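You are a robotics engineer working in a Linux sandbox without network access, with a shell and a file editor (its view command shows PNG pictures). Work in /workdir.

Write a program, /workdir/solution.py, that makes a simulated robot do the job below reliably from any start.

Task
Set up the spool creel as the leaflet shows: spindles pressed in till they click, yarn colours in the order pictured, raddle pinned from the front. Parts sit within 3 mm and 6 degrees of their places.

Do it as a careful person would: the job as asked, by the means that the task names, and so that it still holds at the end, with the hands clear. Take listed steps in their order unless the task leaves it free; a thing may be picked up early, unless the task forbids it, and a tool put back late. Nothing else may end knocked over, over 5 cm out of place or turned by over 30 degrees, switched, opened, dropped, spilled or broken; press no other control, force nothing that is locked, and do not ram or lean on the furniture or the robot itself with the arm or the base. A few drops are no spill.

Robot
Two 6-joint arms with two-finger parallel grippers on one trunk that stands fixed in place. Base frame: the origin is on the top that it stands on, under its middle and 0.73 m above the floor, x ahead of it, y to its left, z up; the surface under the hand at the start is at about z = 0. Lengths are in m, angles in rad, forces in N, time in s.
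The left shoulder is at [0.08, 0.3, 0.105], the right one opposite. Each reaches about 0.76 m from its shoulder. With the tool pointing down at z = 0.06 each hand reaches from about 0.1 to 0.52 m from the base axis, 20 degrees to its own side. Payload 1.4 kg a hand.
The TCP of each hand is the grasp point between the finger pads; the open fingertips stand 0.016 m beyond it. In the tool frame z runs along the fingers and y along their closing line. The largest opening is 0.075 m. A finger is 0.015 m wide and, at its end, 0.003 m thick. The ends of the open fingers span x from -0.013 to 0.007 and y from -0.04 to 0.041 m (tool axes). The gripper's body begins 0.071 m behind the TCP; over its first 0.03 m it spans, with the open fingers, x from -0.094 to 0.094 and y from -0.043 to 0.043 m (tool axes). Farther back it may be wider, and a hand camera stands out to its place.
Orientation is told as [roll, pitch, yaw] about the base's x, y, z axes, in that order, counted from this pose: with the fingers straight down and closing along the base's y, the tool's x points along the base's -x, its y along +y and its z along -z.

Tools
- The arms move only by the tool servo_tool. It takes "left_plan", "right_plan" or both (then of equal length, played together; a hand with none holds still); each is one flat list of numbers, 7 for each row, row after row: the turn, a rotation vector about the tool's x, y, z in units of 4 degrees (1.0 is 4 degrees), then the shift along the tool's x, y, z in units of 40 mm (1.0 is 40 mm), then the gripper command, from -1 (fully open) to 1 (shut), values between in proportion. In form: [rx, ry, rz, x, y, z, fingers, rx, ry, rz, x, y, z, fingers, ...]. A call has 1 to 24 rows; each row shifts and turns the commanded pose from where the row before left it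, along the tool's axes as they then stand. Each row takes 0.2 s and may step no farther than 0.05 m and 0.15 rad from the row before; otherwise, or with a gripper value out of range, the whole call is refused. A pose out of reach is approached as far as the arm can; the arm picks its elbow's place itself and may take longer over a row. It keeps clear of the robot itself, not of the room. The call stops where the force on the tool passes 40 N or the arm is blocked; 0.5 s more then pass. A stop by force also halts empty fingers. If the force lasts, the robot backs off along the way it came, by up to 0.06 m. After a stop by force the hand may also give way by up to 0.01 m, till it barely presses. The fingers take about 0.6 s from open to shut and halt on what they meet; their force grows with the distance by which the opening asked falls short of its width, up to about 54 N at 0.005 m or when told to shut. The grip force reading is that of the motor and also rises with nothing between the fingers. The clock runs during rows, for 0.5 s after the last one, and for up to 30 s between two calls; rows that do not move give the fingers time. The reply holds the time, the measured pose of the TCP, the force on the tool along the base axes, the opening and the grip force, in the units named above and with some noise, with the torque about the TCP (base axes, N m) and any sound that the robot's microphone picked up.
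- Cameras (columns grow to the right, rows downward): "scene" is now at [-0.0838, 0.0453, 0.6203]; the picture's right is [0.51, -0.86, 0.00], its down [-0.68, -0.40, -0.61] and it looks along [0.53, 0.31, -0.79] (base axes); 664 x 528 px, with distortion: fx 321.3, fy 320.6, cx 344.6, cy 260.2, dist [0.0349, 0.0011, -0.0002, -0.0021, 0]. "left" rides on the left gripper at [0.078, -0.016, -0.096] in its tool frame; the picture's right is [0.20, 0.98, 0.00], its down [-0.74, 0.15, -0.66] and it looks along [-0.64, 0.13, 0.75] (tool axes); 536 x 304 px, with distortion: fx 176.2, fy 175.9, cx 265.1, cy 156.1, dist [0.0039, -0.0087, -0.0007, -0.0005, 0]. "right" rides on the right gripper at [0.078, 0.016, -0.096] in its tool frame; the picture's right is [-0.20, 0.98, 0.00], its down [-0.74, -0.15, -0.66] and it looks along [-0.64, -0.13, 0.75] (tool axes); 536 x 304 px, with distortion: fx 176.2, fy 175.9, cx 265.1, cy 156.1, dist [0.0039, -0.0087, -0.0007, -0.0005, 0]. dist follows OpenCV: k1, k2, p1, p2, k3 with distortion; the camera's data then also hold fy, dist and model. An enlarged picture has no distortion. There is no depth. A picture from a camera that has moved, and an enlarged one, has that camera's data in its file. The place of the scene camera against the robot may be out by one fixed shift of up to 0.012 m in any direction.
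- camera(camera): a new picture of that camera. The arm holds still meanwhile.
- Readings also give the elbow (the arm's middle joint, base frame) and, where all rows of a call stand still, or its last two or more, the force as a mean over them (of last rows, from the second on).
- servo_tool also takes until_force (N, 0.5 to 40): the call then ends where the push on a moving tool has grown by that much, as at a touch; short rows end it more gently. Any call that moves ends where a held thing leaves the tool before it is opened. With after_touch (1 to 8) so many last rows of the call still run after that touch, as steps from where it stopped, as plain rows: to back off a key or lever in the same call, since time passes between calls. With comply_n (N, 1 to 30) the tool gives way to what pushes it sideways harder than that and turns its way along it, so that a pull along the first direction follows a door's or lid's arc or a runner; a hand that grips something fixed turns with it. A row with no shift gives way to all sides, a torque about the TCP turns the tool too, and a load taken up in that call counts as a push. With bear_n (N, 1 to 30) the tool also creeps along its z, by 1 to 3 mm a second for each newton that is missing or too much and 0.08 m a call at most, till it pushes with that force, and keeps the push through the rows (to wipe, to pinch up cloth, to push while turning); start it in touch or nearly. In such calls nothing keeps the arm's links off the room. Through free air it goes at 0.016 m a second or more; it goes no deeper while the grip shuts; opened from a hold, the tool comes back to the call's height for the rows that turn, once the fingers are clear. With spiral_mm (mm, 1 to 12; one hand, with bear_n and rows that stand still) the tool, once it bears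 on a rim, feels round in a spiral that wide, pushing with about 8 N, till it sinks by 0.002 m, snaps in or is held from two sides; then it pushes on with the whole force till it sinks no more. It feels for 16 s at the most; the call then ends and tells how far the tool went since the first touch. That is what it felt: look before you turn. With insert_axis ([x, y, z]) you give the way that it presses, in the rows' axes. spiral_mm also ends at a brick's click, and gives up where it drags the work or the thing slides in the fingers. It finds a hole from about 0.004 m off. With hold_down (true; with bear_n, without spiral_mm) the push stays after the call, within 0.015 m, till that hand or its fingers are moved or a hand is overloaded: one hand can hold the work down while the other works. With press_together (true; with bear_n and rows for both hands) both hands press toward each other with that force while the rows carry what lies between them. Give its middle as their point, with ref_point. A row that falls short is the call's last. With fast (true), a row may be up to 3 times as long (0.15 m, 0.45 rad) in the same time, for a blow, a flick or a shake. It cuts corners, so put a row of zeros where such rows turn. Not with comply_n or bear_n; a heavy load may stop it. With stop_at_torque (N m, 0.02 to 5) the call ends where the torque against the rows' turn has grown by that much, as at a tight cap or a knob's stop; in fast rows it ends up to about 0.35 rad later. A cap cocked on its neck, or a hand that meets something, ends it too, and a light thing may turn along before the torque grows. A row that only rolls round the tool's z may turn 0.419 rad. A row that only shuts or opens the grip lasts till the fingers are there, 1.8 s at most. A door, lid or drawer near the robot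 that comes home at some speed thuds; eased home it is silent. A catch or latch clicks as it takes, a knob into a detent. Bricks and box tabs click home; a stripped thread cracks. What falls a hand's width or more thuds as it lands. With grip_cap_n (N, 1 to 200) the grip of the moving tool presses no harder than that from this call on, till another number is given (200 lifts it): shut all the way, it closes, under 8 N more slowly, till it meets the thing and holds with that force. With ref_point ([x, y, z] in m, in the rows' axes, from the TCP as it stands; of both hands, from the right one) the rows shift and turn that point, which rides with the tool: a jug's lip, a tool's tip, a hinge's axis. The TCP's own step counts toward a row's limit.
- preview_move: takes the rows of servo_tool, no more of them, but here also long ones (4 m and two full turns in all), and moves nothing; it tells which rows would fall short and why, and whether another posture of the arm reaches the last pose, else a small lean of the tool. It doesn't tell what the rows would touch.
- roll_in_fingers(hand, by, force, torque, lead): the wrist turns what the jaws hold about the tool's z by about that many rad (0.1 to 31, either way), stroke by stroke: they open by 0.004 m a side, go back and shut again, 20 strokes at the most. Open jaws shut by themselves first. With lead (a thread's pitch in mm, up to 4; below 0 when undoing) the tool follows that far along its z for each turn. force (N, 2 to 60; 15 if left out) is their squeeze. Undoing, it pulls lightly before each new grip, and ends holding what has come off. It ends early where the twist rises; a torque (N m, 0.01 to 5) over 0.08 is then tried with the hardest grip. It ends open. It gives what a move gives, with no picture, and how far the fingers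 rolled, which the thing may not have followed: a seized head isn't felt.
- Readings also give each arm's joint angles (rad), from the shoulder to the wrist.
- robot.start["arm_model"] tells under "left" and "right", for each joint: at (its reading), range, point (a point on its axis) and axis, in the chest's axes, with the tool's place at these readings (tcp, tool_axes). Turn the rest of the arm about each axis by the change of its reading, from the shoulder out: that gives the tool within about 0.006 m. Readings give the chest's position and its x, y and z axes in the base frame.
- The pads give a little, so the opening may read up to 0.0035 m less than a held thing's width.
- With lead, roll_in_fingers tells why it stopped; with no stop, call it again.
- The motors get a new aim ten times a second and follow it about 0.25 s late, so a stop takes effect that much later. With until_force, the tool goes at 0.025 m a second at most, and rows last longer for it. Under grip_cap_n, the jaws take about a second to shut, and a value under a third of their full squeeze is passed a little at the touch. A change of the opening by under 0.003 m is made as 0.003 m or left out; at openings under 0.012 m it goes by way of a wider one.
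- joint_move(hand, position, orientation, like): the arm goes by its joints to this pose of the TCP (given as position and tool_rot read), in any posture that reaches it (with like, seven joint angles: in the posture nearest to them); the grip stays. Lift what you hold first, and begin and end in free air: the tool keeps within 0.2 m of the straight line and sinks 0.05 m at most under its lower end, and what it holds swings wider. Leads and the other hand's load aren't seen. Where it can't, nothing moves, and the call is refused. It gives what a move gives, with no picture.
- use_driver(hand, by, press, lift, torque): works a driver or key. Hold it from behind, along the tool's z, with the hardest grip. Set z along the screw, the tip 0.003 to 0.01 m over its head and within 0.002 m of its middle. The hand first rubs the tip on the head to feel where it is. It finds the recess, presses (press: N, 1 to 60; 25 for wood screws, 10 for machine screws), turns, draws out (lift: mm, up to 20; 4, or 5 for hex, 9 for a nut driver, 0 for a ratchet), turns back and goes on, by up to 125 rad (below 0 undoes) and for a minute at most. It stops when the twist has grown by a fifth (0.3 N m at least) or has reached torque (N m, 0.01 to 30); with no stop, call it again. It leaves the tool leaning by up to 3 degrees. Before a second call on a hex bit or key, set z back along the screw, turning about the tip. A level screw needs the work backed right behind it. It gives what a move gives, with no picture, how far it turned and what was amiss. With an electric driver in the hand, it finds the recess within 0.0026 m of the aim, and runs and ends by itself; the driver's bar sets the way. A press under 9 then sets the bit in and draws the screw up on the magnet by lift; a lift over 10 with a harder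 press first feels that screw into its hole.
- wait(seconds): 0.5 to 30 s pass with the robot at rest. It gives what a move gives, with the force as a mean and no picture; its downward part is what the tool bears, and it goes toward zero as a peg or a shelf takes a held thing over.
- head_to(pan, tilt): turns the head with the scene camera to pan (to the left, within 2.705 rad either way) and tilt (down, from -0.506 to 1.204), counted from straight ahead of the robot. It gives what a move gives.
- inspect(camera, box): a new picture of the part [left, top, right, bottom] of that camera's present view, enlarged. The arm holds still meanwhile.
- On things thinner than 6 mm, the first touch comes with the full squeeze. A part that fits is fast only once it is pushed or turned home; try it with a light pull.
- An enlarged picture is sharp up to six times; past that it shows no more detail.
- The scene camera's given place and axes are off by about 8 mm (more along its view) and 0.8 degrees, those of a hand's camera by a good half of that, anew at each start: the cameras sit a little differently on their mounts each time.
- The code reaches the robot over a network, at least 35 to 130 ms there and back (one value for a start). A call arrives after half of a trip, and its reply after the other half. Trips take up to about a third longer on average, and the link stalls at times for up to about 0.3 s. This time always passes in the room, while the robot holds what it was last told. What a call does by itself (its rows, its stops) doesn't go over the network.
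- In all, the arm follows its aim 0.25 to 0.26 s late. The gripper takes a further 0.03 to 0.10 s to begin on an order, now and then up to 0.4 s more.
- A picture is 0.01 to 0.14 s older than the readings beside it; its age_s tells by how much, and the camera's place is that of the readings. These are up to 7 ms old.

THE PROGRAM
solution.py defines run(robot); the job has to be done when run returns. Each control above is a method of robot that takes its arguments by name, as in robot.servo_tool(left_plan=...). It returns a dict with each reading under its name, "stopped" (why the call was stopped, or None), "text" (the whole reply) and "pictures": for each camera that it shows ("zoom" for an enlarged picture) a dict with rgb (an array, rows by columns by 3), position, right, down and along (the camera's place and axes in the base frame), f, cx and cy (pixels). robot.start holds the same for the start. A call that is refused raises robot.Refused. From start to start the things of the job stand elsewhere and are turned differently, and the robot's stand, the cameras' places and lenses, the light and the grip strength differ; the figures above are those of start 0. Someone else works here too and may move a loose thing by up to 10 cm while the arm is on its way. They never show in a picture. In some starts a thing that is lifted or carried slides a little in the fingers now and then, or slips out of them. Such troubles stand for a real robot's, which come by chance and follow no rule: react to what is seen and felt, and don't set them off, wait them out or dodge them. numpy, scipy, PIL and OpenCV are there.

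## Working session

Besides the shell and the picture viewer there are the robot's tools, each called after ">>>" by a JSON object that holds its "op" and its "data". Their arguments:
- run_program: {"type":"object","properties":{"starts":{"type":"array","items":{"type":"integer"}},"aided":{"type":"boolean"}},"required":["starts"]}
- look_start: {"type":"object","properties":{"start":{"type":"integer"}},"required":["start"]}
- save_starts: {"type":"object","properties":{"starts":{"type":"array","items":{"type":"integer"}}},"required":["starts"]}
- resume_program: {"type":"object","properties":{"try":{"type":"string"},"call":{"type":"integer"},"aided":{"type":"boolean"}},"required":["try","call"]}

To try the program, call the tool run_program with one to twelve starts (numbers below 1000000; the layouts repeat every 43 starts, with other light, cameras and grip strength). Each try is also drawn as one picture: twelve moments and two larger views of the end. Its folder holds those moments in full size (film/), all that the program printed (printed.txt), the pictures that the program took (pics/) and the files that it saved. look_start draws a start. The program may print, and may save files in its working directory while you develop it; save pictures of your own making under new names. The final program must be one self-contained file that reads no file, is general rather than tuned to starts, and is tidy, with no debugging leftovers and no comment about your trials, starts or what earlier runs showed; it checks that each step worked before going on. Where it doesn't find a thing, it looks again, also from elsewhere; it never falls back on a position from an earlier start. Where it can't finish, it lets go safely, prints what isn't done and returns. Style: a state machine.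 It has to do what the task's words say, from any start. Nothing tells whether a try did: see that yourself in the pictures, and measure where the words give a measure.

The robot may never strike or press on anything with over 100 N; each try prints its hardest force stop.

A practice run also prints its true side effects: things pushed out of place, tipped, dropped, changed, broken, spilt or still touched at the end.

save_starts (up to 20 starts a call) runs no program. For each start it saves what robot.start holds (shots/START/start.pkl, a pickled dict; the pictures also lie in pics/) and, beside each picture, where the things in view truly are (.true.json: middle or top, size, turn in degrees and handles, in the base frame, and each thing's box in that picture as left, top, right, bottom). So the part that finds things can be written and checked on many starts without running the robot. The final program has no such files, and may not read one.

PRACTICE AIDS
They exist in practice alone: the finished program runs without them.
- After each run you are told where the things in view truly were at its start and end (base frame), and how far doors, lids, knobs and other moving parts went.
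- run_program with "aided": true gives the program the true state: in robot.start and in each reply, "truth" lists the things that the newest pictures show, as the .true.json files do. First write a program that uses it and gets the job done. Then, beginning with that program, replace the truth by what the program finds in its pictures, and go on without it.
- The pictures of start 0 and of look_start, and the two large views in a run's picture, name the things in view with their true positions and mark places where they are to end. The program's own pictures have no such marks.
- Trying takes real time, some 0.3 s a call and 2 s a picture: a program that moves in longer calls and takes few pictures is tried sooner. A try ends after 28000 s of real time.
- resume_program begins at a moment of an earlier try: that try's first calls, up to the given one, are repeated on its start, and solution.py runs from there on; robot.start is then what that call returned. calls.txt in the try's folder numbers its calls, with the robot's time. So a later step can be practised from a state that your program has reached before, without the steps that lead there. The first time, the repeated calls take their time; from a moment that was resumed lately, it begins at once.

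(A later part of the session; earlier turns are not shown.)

```bash
cd /workdir; cat src/f_plan.py src/g_look.py
```

```text
# ----------------------------------------------------------------------------------------------
# Planning: how to hold a part, and ways that keep clear of everything
# ----------------------------------------------------------------------------------------------

FAR = 0.03
STANDOFF = 0.05
SLACK = 0.018
RELEASE = 0.008
MAST = Shape().rod((0, 0), 2, 0, 0.06, 0.06).rod((0, 0), 2, 0, 0.55, 0.032)
TUCKED = np.array([0, -0.25, 0.05, 1.3, 0, 0])

Place = collections.namedtuple("Place", "pose way seat")
Hold = collections.namedtuple("Hold", "arm grasp cost tool")


class Room:
    """Everything that an arm has to keep clear of."""

    def __init__(self, arms):
        self.arms, self.things, self.clutter = arms, [], None

    def shows(self, view, points, skip=()):
        """Tells for each point whether the view has it in plain sight."""
        local = apply(inverse(view.eye), points)
        shown = (local[:, 2] > 0.02) & view.inside(view.pixels(local))
        solids = [(thing.kind.shape, thing.pose) for thing in self.things if thing not in skip]
        for arm in self.arms:
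            own = norm(arm.eye()[:3, 3] - view.eye[:3, 3]) < 0.03
            solids += zip([*LINKS[:-1], gripper_shape(arm.opening) if own else LINKS[-1]], arm.links())
        for shape, placed in solids:
            back = inverse(placed)
            shown[shown] = shape.first_hit(apply(back, view.eye[:3, 3]), apply(back, points[shown]), 0.002) > 1
        return shown

    def of(self, kind):
        return [thing for thing in self.things if thing.kind is kind]

    def crowded(self, thing, depth, skip=()):
        """Tells whether a thing would reach that deep into another one."""
        points = apply(thing.pose, thing.kind.core)
        return any(np.sort(other.kind.shape.distance(apply(inverse(other.pose), points)))[4] < -depth
                   for other in self.things if other not in (thing, thing.base, *skip))

    def clearance(self, arm, q, opening, load=None, skip=(), seats=()):
        """Least distance of the arm from anything, for each row of q. load is a kind and its grip.

        Things in skip are left out, and the load may touch its seats and the table that they are on.
        """
        links = arm.links(q)
        sets = [(5, finger_balls(opening)), (5, arm.balls)]
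        if load:
            sets.append((5, np.c_[apply(load[1], load[0].balls[:, :3]), load[0].balls[:, 3]]))
        sets += list(LINK_BALLS.items())
        points = np.concatenate([balls[:, :3] @ links[:, k, :3, :3].transpose(0, 2, 1) + links[:, k, None, :3, 3] for k, balls in sets], 1)
        radii = np.concatenate([balls[:, 3] for _, balls in sets])
        ends = np.cumsum([len(balls) for _, balls in sets])
        own = np.ones(len(radii), bool)
        own[ends[1]:ends[2]] = not load
        least = np.minimum(np.where(own | (not seats), points[..., 2] - radii, FAR).min(1), FAR)

        hand = ends[2 if load else 1]
        for k in (0, 1):
            local = (points[:, :hand] - links[:, k, None, :3, 3]) @ links[:, k, :3, :3]
            near = np.flatnonzero((norm(local[..., :2], -1) < 0.13).ravel())
            np.minimum.at(least, near // hand, LINKS[k].distance(local.reshape(-1, 3)[near]) - radii[near % hand])

        others = [(thing.kind.shape, thing.pose, thing in seats) for thing in self.things if thing not in skip]
        others += [(shape, link, False) for other in self.arms if other is not arm for shape, link in zip(LINKS, other.links())]
        flat, count = points.reshape(-1, 3), len(radii)
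        for shape, placed, seat in others + [(MAST, np.eye(4), False)]:
            corners = apply(placed, shape.corners())
            near = np.arange(len(flat))
            for axis in (1, 0, 2):
                values, reach = flat[near, axis], radii[near % count] + FAR
                near = near[(values > corners[:, axis].min() - reach) & (values < corners[:, axis].max() + reach)]
            near = near[own[near % count]] if seat else near
            if len(near):
                np.minimum.at(least, near // count, shape.distance(apply(inverse(placed), flat[near])) - radii[near % count])
        if self.clutter:
            least = np.minimum(least, (self.clutter.distance(flat).reshape(-1, count) - radii).min(1).clip(0.004))
        return least

    def holds(self, arm, part, grasp, place, grip, opening):
        """Tool poses that hold the part at a place, one for each turn that looks alike, and their costs."""
        grip = inverse(grasp.tool) if grip is None else grip
        tools = place.pose @ part.kind.turns @ inverse(grip)
        backed = np.stack([tools @ pose(-EZ * STANDOFF * share) for share in (0, 0.3, 0.6, 1)], 1)
        lifted = np.stack([tools + pose(place.way * share) - np.eye(4) for share in (0, 0.3, 0.6, 1)], 1)
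        q = arm.joints(np.concatenate([backed, lifted], 1))
        room = joint_room(q).min(1)
        costs = np.full(len(tools), np.inf)
        good = (room > 0.04) & (np.nan_to_num(q[..., 2], nan=-9).min(1) > -1.05) & (np.abs(np.diff(q[:, :4], axis=1)).max((1, 2)) < 0.5)
        if good.any():
            empty = self.clearance(arm, q[good, :4].reshape(-1, 6), opening, skip=[part])
            laden = self.clearance(arm, q[good, 4:].reshape(-1, 6), grasp.width, (part.kind, grip), [part], place.seat)
            clear = np.minimum(empty, laden).reshape(-1, 4).min(1)
            at = q[good, 0]
            costs[good] = np.where(clear > 0.0015, 0.012 / (clear.clip(0) + 0.001), np.inf) + 0.06 / room[good].clip(0, 0.3) \
                + 0.15 * at[:, 5] ** 2 + 0.4 * at[:, 4] ** 2 + 0.5 * np.minimum(at[:, 2] + 0.3, 0) ** 2
        return tools, costs

    def hold(self, arm, part, grasp, place, picking=False, grip=None):
        """The best way to hold the part at a place with a grasp; its cost is infinite if there is none."""
        tools, costs = self.holds(arm, part, grasp, place, grip, grasp.width + (SLACK if picking else RELEASE))
        return Hold(arm, grasp, costs.min(), tools[costs.argmin()])

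    def viewpoints(self, arm, target, distance):
        """Joint angles at which the hand's camera has a point in plain view, the handiest first."""
        seat = arm.seat()
        ahead = seat[:3, 3] + distance * unit(np.array([-0.4, -0.3 * np.sign(seat[1, 3]), 1]))
        outward = np.arctan2(*(target - arm.stand[:3, 3])[1::-1])
        tools = np.array([pose(target, turn(EZ * (outward + yaw * DEG)) @ turn(-EY * tilt * DEG) @ DOWN) @ pose(-ahead)
                          for yaw in range(-120, 121, 20) for tilt in range(-45, 61, 15)])
        q = arm.joints(tools)
        q = q[(joint_room(q) > 0.1) & (tools[:, 2, 3] > (0.18 if arm.held else 0.13))]
        q = q[self.clearance(arm, q, arm.opening, arm.load, [arm.held]) > 0.02] if len(q) else q
        return q[np.argsort(0.3 * q[:, 5] ** 2 + q[:, 4] ** 2 + 0.1 / joint_room(q).clip(0, 0.4))]

    @staticmethod
    def raised(arm, q, height):
        """Joint angles with the tool so much higher, leaning outward as far as it needs to."""
        tool = shifted(arm.tool(q), EZ * height)
        across = np.array([np.sin(q[0]), -np.cos(q[0]), 0])
        found = arm.joints(np.array([nudged(tool, np.r_[0, 0, 0, across * lean]) for lean in np.arange(0, 1.2, 0.1)]))
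        return next((row for row in found if joint_room(row) > 0.04), q)

    def way(self, arm, goal, opening):
        """Joint angles to pass through so as to reach the goal, or None."""
        start, load, skip = arm.q, arm.load, [arm.held]
        ends = np.array([start, goal])
        end_room, end_at = self.clearance(arm, ends, opening, load, skip), arm.tool(ends)[:, :3, 3]
        lowest = np.vstack([apply(arm.grip, arm.held.kind.corners) if load else np.zeros((0, 3)), [EZ * FINGERTIP]])

        def heights(q):
            tools = arm.tool(q)
            return (lowest @ tools[:, 2, :3].T + tools[:, 2, 3]).min(0)

        def judge(vias):
            legs = list(itertools.pairwise([start, *vias, goal]))
            lengths = [np.abs((b - a) * (0.5, 0.5, 0.4, 0.25, 0.2, 0.15)).sum() for a, b in legs]
            q = np.vstack([np.linspace(a, b, int(length / 0.025) + 3) for (a, b), length in zip(legs, lengths)])
            away = arm.tool(q)[:, None, :3, 3] - end_at
            wanted = np.minimum(0.02, (end_room + 0.2 * norm(away, -1)).min(1) - 0.002)
            short = np.maximum(wanted - self.clearance(arm, q, opening, load, skip), 0)
            low = np.minimum(0.1, (heights(ends) + norm(away[..., :2], -1)).min(1) - 0.01) - heights(q)
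            return sum(lengths) + 0.1 * len(vias) + 8 * max(low.max(), 0) + 30 * short.sum() + 5 * short.any(), not short.any(), vias

        def tucked(q):
            return np.r_[q[0], TUCKED[1:]]

        ups = [[self.raised(arm, q, height) for height in (0.05, 0.1, 0.15)] for q in ends]
        choices = [[]] + [[q] for q in ups[0] + ups[1]] + [[a, b] for a in ups[0] for b in ups[1]]
        choices += [[ups[0][k], tucked(start), tucked(goal), ups[1][k]] for k in (0, 1)]
        choices += [[ups[0][1], tucked((start + goal) / 2), ups[1][1]]]
        judged = [judge([])]
        if not judged[0][1] or judged[0][0] > 0.3:
            judged += [judge(vias) for vias in choices[1:]]
        random = np.random.default_rng(len(self.things))
        for _ in range(250):
            judged.sort(key=lambda entry: entry[0])
            if judged[0][1]:
                return [*judged[0][2], goal]
            vias = np.array(judged[random.integers(min(4, len(judged)))][2] or [(start + goal) / 2])
            vias = vias + random.normal(0, random.choice((0.08, 0.25)), vias.shape) * (random.random((len(vias), 1)) < 0.6)
            judged.append(judge(list(np.clip(vias, JOINT_LOW + 0.2, JOINT_HIGH - 0.05))))
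        return None


# ----------------------------------------------------------------------------------------------
# Measuring things whose place is roughly known
# ----------------------------------------------------------------------------------------------


def sliding(thing, shift, spin=0.0):
    """Spreads of a thing that may lie elsewhere on its level and be turned on it."""
    upright = thing.kind.round and abs(thing.pose[2, 2]) > 0.9
    return np.array([shift, shift, 0, 0, 0, 0 if upright else spin])


def wobbling(shift, lean):
    """Spreads of a thing that may be off in every way."""
    return np.array([shift] * 3 + [lean] * 3)


class Sight:
    """One picture, fitted to the camera's error, the loose things' poses and the grip of a held one.

    loose maps things to their spreads in the room's axes, gripped are those of the held part in
    the tool's axes, and marks are things whose poses are taken as known.
    """

    def __init__(self, room, camera, views, loose=None, gripped=None, marks=None, steady=False, unseen=()):
        self.camera, self.views, self.view, self.loose = camera, views, views[0], dict(loose or {})
        self.held = camera.held if gripped is not None else None
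        self.marks = [t for t in room.things if t.kind in FIXTURES] if marks is None else marks
        self.eye = camera.eye()
        spreads = list(self.loose.values()) + ([gripped] if self.held else [])
        self.used = np.r_[np.ones(6), *spreads] > 0
        covariance = np.diag(np.r_[np.zeros(6), *spreads] ** 2)
        covariance[:6, :6] = camera.spread() * (1e-4 if steady else 1)
        if self.held and gripped[0] < 0.003:
            ray = unit(camera.grip[:3, 3] - camera.seat()[:3, 3])
            across = np.eye(3) - 0.97 * np.outer(ray, ray)
            covariance[-6:-3, -6:-3] = across @ covariance[-6:-3, -6:-3] @ across
        self.covariance = covariance[self.used][:, self.used]

        back = inverse(self.eye)
        self.hiders = [(t, t.kind.shape, back @ t.pose, 0.0002) for t in room.things if t not in unseen and self.shows(t.corners())]
        for arm in room.arms:
            if arm is camera:
                self.hiders.append((arm, gripper_shape(arm.opening), inverse(arm.seat()), 0.0005))
            else:
                self.hiders += [(arm, shape, back @ link, 0.004) for shape, link in zip(LINKS, arm.links())
                                if self.shows(apply(link, shape.corners()))]
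        self.things = list(self.loose) + ([self.held] if self.held else []) + [t for t in self.marks if t not in self.loose and self.shows(t.corners())]
        self.fit, self.support, self.count = None, {}, {}

    def shows(self, corners):
        local = apply(inverse(self.eye), corners)
        pixels = self.view.pixels(local)
        return local[:, 2].max() > 0 and (pixels.max(0) > -20).all() and (pixels.min(0) < self.view.size + 20).all()

    def state(self, x):
        """The camera's pose, the loose things' poses and the grip at the parameters x."""
        steps = np.zeros(len(self.used))
        steps[self.used] = x
        steps = steps.reshape(-1, 6)
        poses = {t: nudged(t.pose @ pose(t.pivot), step) @ pose(-t.pivot) for t, step in zip(self.loose, steps[1:])}
        grip = self.held and nudged(pose(PAD), steps[-1]) @ pose(-PAD) @ self.camera.grip
        return nudged(self.eye, steps[0]), poses, grip

    def scene(self, x):
        eye, poses, grip = self.state(x)
        placed = {t: inverse(eye) @ poses.get(t, t.pose) for t in self.things}
        if self.held:
            placed[self.held] = inverse(self.camera.seat()) @ grip
        return [(view, t.kind.shape, placed[t], [(shape, placed.get(owner, at), grow) for owner, shape, at, grow in self.hiders if owner is not t])
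                for view in self.shown for t in self.things]

    def run(self):
        if not self.things:
            return self
        self.shown, spread = self.views[:1], 0.0
        for x in np.linalg.cholesky(self.covariance).T:
            moves = [self.view.pixels(apply(a[2], t.kind.middle)) - self.view.pixels(apply(b[2], t.kind.middle))
                     for t, a, b in zip(self.things, self.scene(0.01 * x), self.scene(0 * x))]
            spread = spread + (norm(np.array(moves), 1) / 0.01) ** 2
        reach = np.clip(2.5 * np.sqrt(np.min(spread) if not self.loose and not self.held else np.max(spread[:len(self.loose) + bool(self.held)])), 8, 70)
        self.fit = Fit(self.scene, self.covariance).run(int(reach), 12 if reach < 20 else 40)
        self.support, self.count = dict(zip(self.things, self.fit.support)), dict(zip(self.things, self.fit.counts))
        if len(self.views) > 1:
            self.shown = self.views
            self.fit = Fit(self.scene, self.covariance, self.fit.x).run(8, 0)
        trace_sight(self, reach)  #DEV
        return self

    def share(self, thing):
        """How much of a thing is in the picture and not hidden."""
        whole = visible_edges(None, thing.kind.shape, inverse(self.eye) @ thing.pose)[0]
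        return self.count.get(thing, 0) / max(len(whole), 1)

    def sees(self, thing):
        return self.count.get(thing, 0) >= 12 and self.support[thing] >= (0.4 if thing.kind is PIN else 0.55)

    def misses(self, thing):
        """Tells whether a thing that ought to show well doesn't."""
        return self.count.get(thing, 0) >= 40 and self.support[thing] < 0.4 and (thing.kind is BOARD or self.share(thing) > 0.6)

    def agrees(self):
        """Tells whether the picture bears out most of what is known."""
        return sum(self.support[t] * self.count[t] for t in self.things) > max(60, 0.55 * sum(self.count.values()))

    def keep(self):
        """Takes over what the fit has found."""
        eye, poses, grip = self.state(self.fit.x)
        self.camera.learn(self.fit.x[:6], self.fit.covariance[:6, :6])
        for view in self.views:
            view.eye = eye
        for thing, placed in poses.items():
            thing.pose = placed
        if self.held:
            self.camera.grip = grip
        if self.camera.held:
            self.camera.held.pose = self.camera.tool() @ self.camera.grip
```

```bash
cd /workdir; cat src/h_find.py src/i_seat.py
```

```text
# ----------------------------------------------------------------------------------------------
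# Finding things whose place is not known
# ----------------------------------------------------------------------------------------------

DIRECTIONS = 12


def edge_maps(rgb):
    """For each direction, how much more clearly than round about an edge runs near each pixel."""
    smooth = cv2.GaussianBlur(rgb.astype(np.float32), (0, 0), 0.6)
    across, down = (cv2.Sobel(smooth, -1, *order, scale=0.25) for order in ((1, 0), (0, 1)))
    xx, xy, yy = (across * across).sum(2), (across * down).sum(2), (down * down).sum(2)
    slope = np.sqrt((xx + yy + np.hypot(xx - yy, 2 * xy)) / 2) / (smooth.mean(2) + 50)
    clear, angle = np.clip((slope - 0.04) / 0.14, 0, 1), np.arctan2(2 * xy, xx - yy) / 2
    maps = (cv2.dilate(clear * np.exp(-8 * np.sin(angle - k * np.pi / DIRECTIONS) ** 2), np.ones((3, 3))) for k in range(DIRECTIONS))
    return np.array([np.pad(np.int8(100 * (m - 0.6 * cv2.GaussianBlur(m, (0, 0), 6))), 1) for m in maps])


def table_grid(centre, radius, step):
    """A square of points on the table, row by row."""
    ticks = np.arange(-int(radius / step), int(radius / step) + 1) * step
    return np.stack(np.meshgrid(centre[0] + ticks, centre[1] + ticks, [0.0], indexing="ij"), -1)[:, :, 0]


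def tint(colours, table):
    """Redness, blueness and lightness of colours, counted from the table's."""
    red, green, blue = np.moveaxis(np.log((colours + np.float32(4)) / np.float32(table + 4)), -1, 0)
    return np.stack([red - green, blue - green, (red + green) / 2], -1)


def tint_miss(seen, wanted):
    """How far tints are from the nearest wanted one, where 1 is as far as light and shade can take them."""
    least = np.float32(np.inf)
    for one in np.float32(wanted):
        weights = np.float32([1, 0.7, 0.22]) / (0.1 + 0.25 * norm(one[:2]))
        least = np.minimum(least, np.square(seen - one) @ np.square(weights))
    return np.sqrt(least)


def yarn_of(seen):
    return min(YARNS, key=lambda name: tint_miss(seen, [YARNS[name]]))


class Scan:
    """Searches a view, round about a point of the table, for things that rest on a level."""

    def __init__(self, room, camera, view, centre, radius):
        self.room, self.camera, self.view, self.centre, self.radius = room, camera, view, centre, radius
        self.edges, self.likeness = {}, {}
        points = table_grid(centre, max(radius, 0.2), 0.015).reshape(-1, 3)
        colours = view.sample(view.project(points[room.shows(view, points)]))
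        wooden = colours[(colours[:, 0] > 1.1 * colours[:, 1]) & (colours[:, 1] > 1.25 * colours[:, 2])]
        self.table = np.median(wooden, 0) if len(wooden) else view.rgb.mean((0, 1))

    def tints_at(self, points):
        return tint(self.view.sample(self.view.project(points)), self.table)

    def tints_of(self, thing, skip=()):
        points = apply(thing.pose, thing.kind.core)
        shown = self.room.shows(self.view, points, [thing, *skip])
        return self.tints_at(points[shown] if shown.any() else points)

    def scores(self, kind, placed, offsets):
        """How well a kind's edges and colours meet those in the view, for a pose shifted by each of the offsets."""
        view, back = self.view, inverse(self.view.eye)
        depth = apply(back @ placed, kind.middle)[2]
        points, tangents = visible_edges(None, kind.shape, back @ placed, most=70)
        if depth < 0.05 or len(points) < 12:
            return np.zeros(len(offsets))
        scale = 0.5 ** (max(0, round(2 * np.log2(view.f * kind.grain / depth / 3))) / 2)
        if (scale, kind) not in self.likeness:
            small = cv2.resize(view.rgb, None, fx=scale, fy=scale, interpolation=cv2.INTER_AREA)
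            self.edges[scale] = self.edges[scale] if scale in self.edges else edge_maps(small)
            self.likeness = {key: image for key, image in self.likeness.items() if key[1] is kind}
            self.likeness[scale, kind] = np.pad(np.exp(-tint_miss(tint(small, self.table), kind.tints) ** 2), 1)

        def cells(points):
            x, y, z = (apply(back @ placed, points).T[:, None] + (offsets @ back[:3, :3].T).T[..., None]).astype(np.float32)
            z = view.f * scale / np.maximum(z, 0.02)
            return tuple(np.clip(v * z + (middle + 0.5) * scale + 1, 0, size - 1).astype(int)
                         for v, middle, size in zip((y, x), view.centre[::-1], self.edges[scale].shape[1:]))

        _, normals = edge_normals(view, back @ placed, points, tangents)
        directions = np.round(np.arctan2(normals[:, 1], normals[:, 0]) * DIRECTIONS / np.pi).astype(int) % DIRECTIONS
        return self.edges[scale][(directions, *cells(points))].mean(1) / 100 * np.sqrt(self.likeness[scale, kind][cells(kind.core[:24])].mean(1))

    def guesses(self, kind):
        """Poses at which a kind may rest, on the table or on the base, the likeliest first."""
        found, grid = [], table_grid(self.centre, self.radius, kind.grain)
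        on_board = np.zeros(grid.shape[:2], bool)
        for board in self.room.of(BOARD) if kind in PARTS else ():
            on_board = (np.abs(apply(inverse(board.pose), grid)[..., :2]) < BOARD.shape.high[:2]).all(-1)
        for rest, raised in itertools.product(kind.rests, np.unique(on_board)):
            rest = shifted(rest, EZ * BOARD_TOP * raised)
            middle = apply(rest, kind.middle)
            reach = norm(apply(rest, kind.corners)[:, :2] - middle[:2], 1).max()
            alike = cv2.medianBlur(np.uint8(tint_miss(self.tints_at(grid + EZ * middle[2]), kind.tints) < 0.8), 3)
            spots = grid[(cv2.dilate(alike, np.ones((5, 5))) > 0) & (grid[..., 0] > -0.1) & (on_board == raised)]
            spots = spots[self.room.shows(self.view, spots + EZ * middle[2]) | (reach > 0.1)]
            cells = np.unique(np.round(spots / max(0.08, 2 * reach)), axis=0, return_inverse=True)[1].ravel()
            upright = abs(rest[2, 2]) > 0.8
            period = 2 * np.pi / (len(kind.turns) if upright else 1)
            count = 1 if upright and kind.round else int(period * reach / kind.grain / 1.2)
            for yaw, cell in itertools.product(np.arange(count) * period / count, np.unique(cells)):
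                if kind not in (BOARD, LEAFLET, BLOCK) or abs(wrapped(yaw)) < 0.8:
                    here = spots[cells == cell]
                    placed = pose(here.mean(0), turn(EZ * yaw)) @ shifted(rest, -middle * (1, 1, 0))
                    scores = self.scores(kind, placed, here - here.mean(0))
                    found += [(scores[k], shifted(placed, here[k] - here.mean(0))) for k in np.argsort(-scores)[:6]]
        chosen = []
        for score, placed in sorted(found, key=lambda entry: -entry[0])[:1000]:
            near = [other for other in chosen if norm(apply(placed, kind.middle) - apply(other, kind.middle)) < 0.025]
            if score > 0.15 and len(near) < 2 and len(chosen) < 40 and not any(kind.alike(placed, other, 2 * kind.grain) for other in near):
                chosen.append(placed)
        return chosen

    def confirm(self, kind, guess, base=None, old=None):
        """Fits a kind near a guess; returns the thing and how well it shows. old is a thing that it may be."""
        thing, room = Thing(kind, guess), self.room
        thing.sit_in(base)
        family = [other for other in room.things if old and old in (other, other.base)]
        if room.crowded(thing, 0.006, family):
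            return thing, 0.0
        shift = 0.002 if base else kind.grain
        spreads = sliding(thing, shift, 2 * shift / norm(kind.corners[-1] - kind.middle))
        sight = Sight(room, self.camera, [self.view], {thing: spreads}, marks=[], steady=bool(room.things), unseen=family).run()
        thing.pose = sight.state(sight.fit.x)[1][thing]
        tints = self.tints_of(thing, family)
        thing.colour = yarn_of(np.median(tints, 0)) if kind is SPOOL else None
        alike = (tint_miss(tints, [YARNS[thing.colour]] if thing.colour else kind.tints) < 1).mean()
        if room.crowded(thing, 0.002, family) or sight.share(thing) < 0.4:
            return thing, 0.0
        return thing, sight.support[thing] * min(1, 0.4 + alike)

    def find(self, kind, most, old=None):
        """Yields up to so many things of a kind, those that show best first, each one after the last is in the room."""
        slots = [(base.pose @ slot, base) for base in self.room.things for part, slot in base.kind.slots if part is kind]
        for guesses in (slots, None):
            if guesses is None and most > 0:
                guesses = [(guess, None) for guess in self.guesses(kind)]
            while guesses and most > 0:
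                rated = sorted((self.confirm(kind, guess, base, old) for guess, base in guesses), key=lambda entry: -entry[1])
                thing, rating = rated[0]
                trace_found(thing, rating)  #DEV
                if rating < (0.55 if thing.base or old else 0.68 if kind in PARTS or kind is RESTS else 0.62):
                    break
                yield thing
                most -= 1
                guesses = [(other.pose, other.base) for other, rating in rated[1:] if rating > 0.4]

    def read_leaflet(self, leaflet):
        """The yarn colours that the leaflet's view from above has at the base's holes, or None."""
        angles = np.arange(12) * np.pi / 6
        discs = on_leaflet((HOLES[:, None] + 0.015 * np.c_[np.cos(angles), np.sin(angles)]).reshape(-1, 2))
        margin = on_leaflet(np.c_[np.full(9, 0.13), np.linspace(-0.15, 0.15, 9)])
        points = apply(leaflet.pose, np.vstack([discs, margin]))
        if not self.room.shows(self.view, points, [leaflet]).all():
            return None
        tints = self.tints_at(points)
        printed = np.median(tints[:len(discs)].reshape(len(HOLES), -1, 3), 1) - np.median(tints[len(discs):], 0)
        real = PAPER + printed * (1.45, 1.45, 1.1)
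        colours = [yarn_of(one) for one in real]
        note('leaflet', colours, tint_miss(real, SPOOL.tints))  #DEV
        return colours if len(set(colours)) == len(HOLES) and tint_miss(real, SPOOL.tints).max() < 1.5 else None


class Clutter:
    """How near points are to whatever stands on the table and is no part of the kit."""

    STEP, LEVELS = 0.01, 24

    def __init__(self, scan):
        room, view = scan.room, scan.view
        grid = table_grid(scan.centre, scan.radius + 0.1, self.STEP)
        columns = (grid[:, :, None] + np.outer(np.arange(self.LEVELS) * self.STEP, EZ)).reshape(-1, 3)
        tints = tint(view.smooth, scan.table)
        contrast = cv2.morphologyEx(tints[..., 2], cv2.MORPH_GRADIENT, np.ones((3, 3)))
        strange = np.uint8((norm(tints[..., :2], -1) > 0.25) | (contrast > 0.25))
        solid = view.sample(view.project(columns), cv2.dilate(strange, np.ones((9, 9)))) > 0
        solid[solid] = room.shows(view, columns[solid])
        solid = np.cumprod(solid.reshape(-1, self.LEVELS), 1) > 0
        feet = grid.reshape(-1, 3)
        solid[(feet[:, 0] < 0.1) | ~solid[:, 2]] = False
        for arm in room.arms:
            solid[norm(feet - arm.stand[:3, 3], 1) < 0.13] = False
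        for thing in room.things:
            solid[thing.kind.shape.distance(apply(inverse(thing.pose), feet)) < 0.025] = False
        solid[0, 0] = True
        self.origin = grid[0, 0]
        self.distances = ndimage.distance_transform_edt(~solid.reshape(*grid.shape[:2], -1)) * self.STEP

    def distance(self, points):
        cells = np.clip(np.round((points - self.origin) / self.STEP).astype(int), 0, np.array(self.distances.shape) - 1)
        return self.distances[tuple(cells.T)] + norm(points - self.origin - cells * self.STEP, 1) - self.STEP


# ----------------------------------------------------------------------------------------------
# Where the parts go
# ----------------------------------------------------------------------------------------------

class Seat:
    """A place on the base for a part. under lists the seats of the parts that it goes onto."""

    def __init__(self, name, kind, board, spot, under=(), colour=None):
        self.name, self.kind, self.board, self.spot, self.under, self.colour = name, kind, board, spot, under, colour
        self.part, self.spin, self.setbacks = None, np.eye(4), 0

    def takes(self, part):
        return part.kind is self.kind and part.colour == self.colour and not part.home

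    def loose(self):
        """The seated parts that it goes onto, with how far they may be from where they were seen last."""
        return {seat.part: np.array([0.0002] * 3 + [0.008, 0.008, 0 if seat.kind.round else 0.01]) for seat in self.under[:1] if self.kind is not RADDLE}

    def pose(self):
        """The part's pose at home, moved over to the spindle's tip or the post's hole as they truly stand."""
        home = self.board.pose @ self.spot @ self.spin
        if self.kind is SPOOL:
            return shifted(home, (apply(self.under[0].part.pose, EZ * 0.106) - apply(home, EZ * 0.08)) * (1, 1, 0))
        if self.kind is PIN:
            return shifted(home, apply(self.under[0].part.pose, EZ * POST_EYE) - apply(home, EZ * 0.02))
        return home

    def place(self):
        home = self.pose()
        return Place(home, home[:3, 2] * (self.kind.mouths[0] + 0.015), [self.board] + [seat.part for seat in self.under])


def seats_as_pictured(board, colours):
    """The seats for each step of the leaflet; within a step, those farthest from the robot come first."""
    holes = np.argsort(-HOLES[:, 0], kind="stable")
    spindles = [Seat(f"spindle {k + 1}", SPINDLE, board, pose((*HOLES[k], 0.01))) for k in holes]
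    spools = [Seat(f"{colours[k]} spool", SPOOL, board, pose((*HOLES[k], 0.036)), [under], colours[k]) for k, under in zip(holes, spindles)]
    posts = [Seat(f"{side} post", POST, board, pose((*at, 0.008))) for side, at in zip(("left", "right"), SOCKETS)]
    raddle = Seat("raddle", RADDLE, board, pose((SOCKETS[0, 0], 0, 0.061)), posts)
    pins = [Seat(f"{side} pin", PIN, board, post.spot @ pose((0.02, 0, POST_EYE), turn(-EY * np.pi / 2)), [post, raddle])
            for side, post in zip(("left", "right"), posts)]
    return [spindles, spools, posts, [raddle], pins]


def source_of(part, room):
    """The place that a part is taken from: out of a fixture along its own z, else straight up."""
    way = part.pose[:3, 2] * (part.kind.mouths[0] + 0.01) if part.base else EZ * 0.027
    return Place(part.pose, way, room.things)


def stopovers(part, room):
    """Free places on the table where a part can be put down to be taken anew, the nearest first."""
    spots = table_grid((0.3, 0), 0.8, 0.04).reshape(-1, 3)
    reach = np.min([np.abs(norm(spots - arm.stand[:3, 3], 1) - 0.33) for arm in room.arms], 0)
    space = np.min([thing.kind.shape.distance(apply(inverse(thing.pose), spots)) for thing in room.things if thing is not part]
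                   + [room.clutter.distance(spots + EZ * 0.02), spots[:, 0] - 0.03], 0) - norm(part.kind.corners[-1] - part.kind.middle)
    merit = np.minimum(space, 0.08) - 0.4 * reach - 0.1 * norm(spots - part.middle, 1)
    chosen = []
    for k in np.argsort(-merit):
        if space[k] > 0.015 and len(chosen) < 4 and all(norm(spots[k] - other) > 0.1 for other in chosen):
            chosen.append(spots[k])
    for spot, rest in itertools.product(chosen, part.kind.rests):
        upright = rest[2, 2] > 0.9
        for yaw in range(0, 360 // len(part.kind.turns) if upright else 360, 30):
            placed = pose(spot, turn(EZ * yaw * DEG)) @ shifted(rest, -apply(rest, part.kind.middle) * (1, 1, 0))
            yield Place(placed, EZ * 0.027, [part])
```

```bash
cd /workdir; cat src/j_skills.py
```

```text
# ----------------------------------------------------------------------------------------------
# Handling one part with one arm
# ----------------------------------------------------------------------------------------------

FIRM_GRIP = np.array([0.001, 0.0003, 0.001, 0.005, 0.015, 0.005])
LOOSE_GRIP = np.array([0.004, 0.0005, 0.004, 0.01, 0.08, 0.02])
SLIPPED_GRIP = np.array([0.008, 0.0005, 0.012, 0.015, 0.25, 0.03])


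class Hand:
    """The skills of an arm that is guided by its own camera. refuge is the last pose at which it was clear."""

    def __init__(self, room, arm):
        self.room, self.arm, self.refuge = room, arm, None

    def travel(self, goal, opening=None):
        arm = self.arm
        opening = arm.asked if opening is None else opening
        way = self.room.way(arm, goal, arm.opening if arm.held else max(opening, arm.opening))
        if way is None:
            raise Setback("there is no clear way")
        self.refuge = None
        arm.sweep(*way, opening=opening)
        self.refuge = arm.tool()

    def get_clear(self):
        """Backs out of whatever the hand has got into; returns the part that has left its fingers, if one has."""
        arm, slipped = self.arm, None
        if arm.held:
            arm.set_fingers(0, free=False)
            if arm.opening < 0.003:
                slipped, arm.held = arm.held, None
        if self.refuge is not None and norm(gap(arm.tool(), self.refuge)[:3]) > 0.004:
            arm.slide(self.refuge, 0.005)
        return slipped

    def views(self, close):
        return [self.arm.picture(), self.arm.picture_of(close)]

    def measure(self, part, shifts, near=()):
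        """Measures a part that stands or lies up to about so far from its known place, and those near it."""
        views = self.views(part.corners())
        for shift in shifts:
            loose = {thing: sliding(thing, shift, min(20 * shift, 0.15)) for thing in (part, *near)}
            sight = Sight(self.room, self.arm, views, loose).run()
            missed = [thing for thing in near if sight.misses(thing)] if sight.sees(part) else [part]
            if not missed:
                sight.keep()
                return sight
        raise Lost(missed[0])

    def size_up(self, part):
        """Measures a part and its neighbours before the fingers go between them."""
        near = [thing for thing in self.room.things
                if thing is not part and thing.kind in PARTS and not thing.base and norm(thing.middle - part.middle) < 0.16]
        self.measure(part, (0.003, 0.01), near)

    def check_grip(self, close=None, loose=None, board=None):
        """Measures how the held part sits in the fingers, along with the things on the base that it is to meet."""
        arm, part, loose = self.arm, self.arm.held, loose or {}
        if arm.opening < 0.003:
            raise Lost(part)
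        views = self.views(part.corners() if close is None else close)
        for grip in (FIRM_GRIP, LOOSE_GRIP, SLIPPED_GRIP):
            sight = Sight(self.room, arm, views, loose, grip, board and [board]).run()
            if board and sight.misses(board):
                raise Lost(board)
            if sight.sees(part):
                return sight.keep()
        raise Setback(f"the {part.name} doesn't show in the fingers")

    def grasp(self, part, grasp, source):
        """From the standoff, closes on the part and takes it out of its place."""
        arm, tool = self.arm, grasp.tool
        arm.settle(part.pose @ tool @ pose(-EZ * 0.022), within=0.002, calls=2)
        self.measure(part, (0.001, 0.004))
        for _ in range(4):
            arm.settle(part.pose @ tool, PAD, 0.001, calls=3)
            self.measure(part, (0.001, 0.004))
            miss = gap(pose(PAD), inverse(arm.tool()) @ part.pose @ tool @ pose(PAD))
            if norm(miss[:3]) < 0.0015 and norm(miss[3:]) < 0.03:
                break
        note('pre-close', miss * 1000)  #DEV
        arm.set_fingers(0, free=False, grip_cap_n=part.kind.squeeze)
        if not -0.005 < arm.opening - grasp.width < 0.002:
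            self.let_go(grasp.width + SLACK)
            raise Lost(part)
        part.sit_in(None)
        arm.held, arm.grip = part, nudged(pose(PAD), miss * (1, 0, 1, 0, 1, 0)) @ pose(-PAD) @ inverse(tool)
        g0 = arm.grip  #DEV
        self.refuge = shifted(arm.tool(), source.way)
        if arm.slide(self.refuge, 0.005)["stopped"]:
            raise Setback(f"the {part.name} doesn't come free")
        self.check_grip()
        note('grip off', gap(g0, arm.grip) * 1000, 'w', arm.opening * 1000)  #DEV

    def let_go(self, opening):
        """Opens the fingers and backs them off."""
        self.arm.set_fingers(opening)
        self.arm.held, self.refuge = None, self.arm.tool() @ pose(-EZ * STANDOFF)
        self.arm.slide(self.refuge)

    def set_down(self, goal, opening):
        """Lowers the held part onto the table at a pose and lets go of it."""
        arm, part = self.arm, self.arm.held
        self.check_grip()
        arm.settle(shifted(goal, EZ * 0.005) @ inverse(arm.grip), part.kind.middle @ arm.grip[:3, :3].T + arm.grip[:3, 3], 0.002)
        arm.slide(shifted(arm.tool(), -EZ * 0.008), 0.002, free=False)
        arm.play([arm.q] * 2, free=False)
        self.let_go(opening)
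        part.pose = goal
        self.measure(part, (0.003, 0.01))

    def offset(self, goal):
        """Where the held part's feet are, in the frame of its goal."""
        part = self.arm.held
        return apply(inverse(goal) @ part.pose, part.kind.feet) - part.kind.feet

    def hover(self, seat, height, within, aside=(0, 0)):
        """Holds the part at a height over its seat, by sight."""
        arm, part = self.arm, self.arm.held
        for _ in range(4):
            arm.settle(seat.pose() @ pose((*aside, height)) @ inverse(arm.grip), arm.grip[:3, 3], within,
                       0.005 if len(part.kind.feet) > 1 else 0.015, 4)
            self.watch(seat)
            if norm(self.offset(seat.pose())[:, :2] - aside, 1).max() < 1.5 * within:
                return

    def watch(self, seat):
        part = self.arm.held
        close = apply(part.pose, part.kind.corners.clip((-0.02, -0.08, 0), (0.02, 0.08, 0.03)))
        self.check_grip(np.vstack([close, apply(seat.pose(), [EZ * part.kind.mouths[0]])]), seat.loose(), seat.board)
        note('   at', (self.offset(seat.pose()) * 1000).ravel(), gap(np.eye(4), inverse(seat.pose()) @ part.pose)[3:] / DEG, 'F', self.arm.force)  #DEV

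    def stir(self, seat, mouth):
        """Lowers the part through a mouth, circling lightly so that it finds its way in."""
        arm, kind, goal = self.arm, self.arm.held.kind, seat.pose()
        shares = np.minimum(np.arange(1, 25) / 20, 1)
        angles, widths = 2 * np.pi * 3 * shares, np.sqrt(np.sin(np.pi * shares).clip(0))
        heights = 0.001 - (kind.lead + 0.003) * shares - np.r_[np.zeros(20), 0.001, 0.002, 0.002, 0.002]
        heights += mouth - self.offset(goal)[:, 2].mean()
        steps = np.hstack([np.outer(values, goal[:3, 2]) for values in (heights, kind.stir[2] * widths * np.sin(1.6 * angles))])
        shifts = (kind.stir[:2] * widths[:, None] * np.c_[np.cos(angles), np.sin(angles)]) @ goal[:3, :2].T
        arm.steer(arm.grip[:3, 3], steps, shifts, free=False)

    def enter(self, seat, mouth):
        """Brings the part through a mouth, which it meets at that height over its seat."""
        arm, kind = self.arm, self.arm.held.kind
        random = np.random.default_rng(0)
        for attempt in range(8):
            self.hover(seat, mouth + 0.003, 0.0007, random.normal(0, 0.0003 * (attempt // 2), 2))
            self.stir(seat, mouth)
            self.watch(seat)
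            above = self.offset(seat.pose())[:, 2].max() - mouth
            note('RES', kind.name, attempt, 'above %.1f' % (above * 1000), 'IN' if above < -kind.lead - 0.0015 else 'OUT')  #DEV
            if above < -kind.lead - 0.0015:
                return
            arm.slide(shifted(arm.tool(), seat.pose()[:3, 2] * 0.005), 0.003)
        raise Setback(f"the {arm.held.name} doesn't go in")

    def insert(self, seat):
        """From above its seat, puts the held part in and presses it home."""
        arm, kind = self.arm, self.arm.held.kind
        self.watch(seat)
        arm.clicked = False
        for mouth in kind.mouths:
            self.enter(seat, mouth)
        goal = seat.pose()
        home = shifted(arm.tool(), -goal[:3, 2] * self.offset(goal)[:, 2].mean())
        arm.slide(home, 0.005, free=False)
        for force in kind.pushes:
            if not arm.clicked:
                arm.bear(home, arm.grip[:3, 3], -goal[:3, 2] * force)
                note('push', force, self.offset(goal).ravel() * 1000, arm.force)  #DEV
        arm.bear(home, arm.grip[:3, 3], np.zeros(3))
        if not arm.clicked:
            self.watch(seat)
            if kind is SPINDLE or self.offset(seat.pose())[:, 2].max() > 0.004:
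                raise Setback(f"the {arm.held.name} doesn't go home")

    def check_seated(self, seat, part):
        """Measures a part that has been let go; tells whether it is home."""
        views = self.views(part.corners())
        for shift in (0.001, 0.004):
            spreads = wobbling(shift, 20 * shift) * np.r_[1, 1, 1, 1 - part.kind.round * np.abs(part.pose[:3, 2]).round()]
            sight = Sight(self.room, self.arm, views, {part: spreads}, marks=[seat.board]).run()
            if sight.sees(part):
                sight.keep()
                miss = apply(inverse(seat.pose()) @ part.pose, part.kind.feet) - part.kind.feet
                note('FINAL', part.name, miss.ravel() * 1000, gap(seat.pose(), part.pose)[3:] / DEG)  #DEV
                return np.abs(miss).max() < 0.003 and angle_between(part.pose[:3, 2], seat.pose()[:3, 2]) < 5 * DEG
        raise Lost(part)
```

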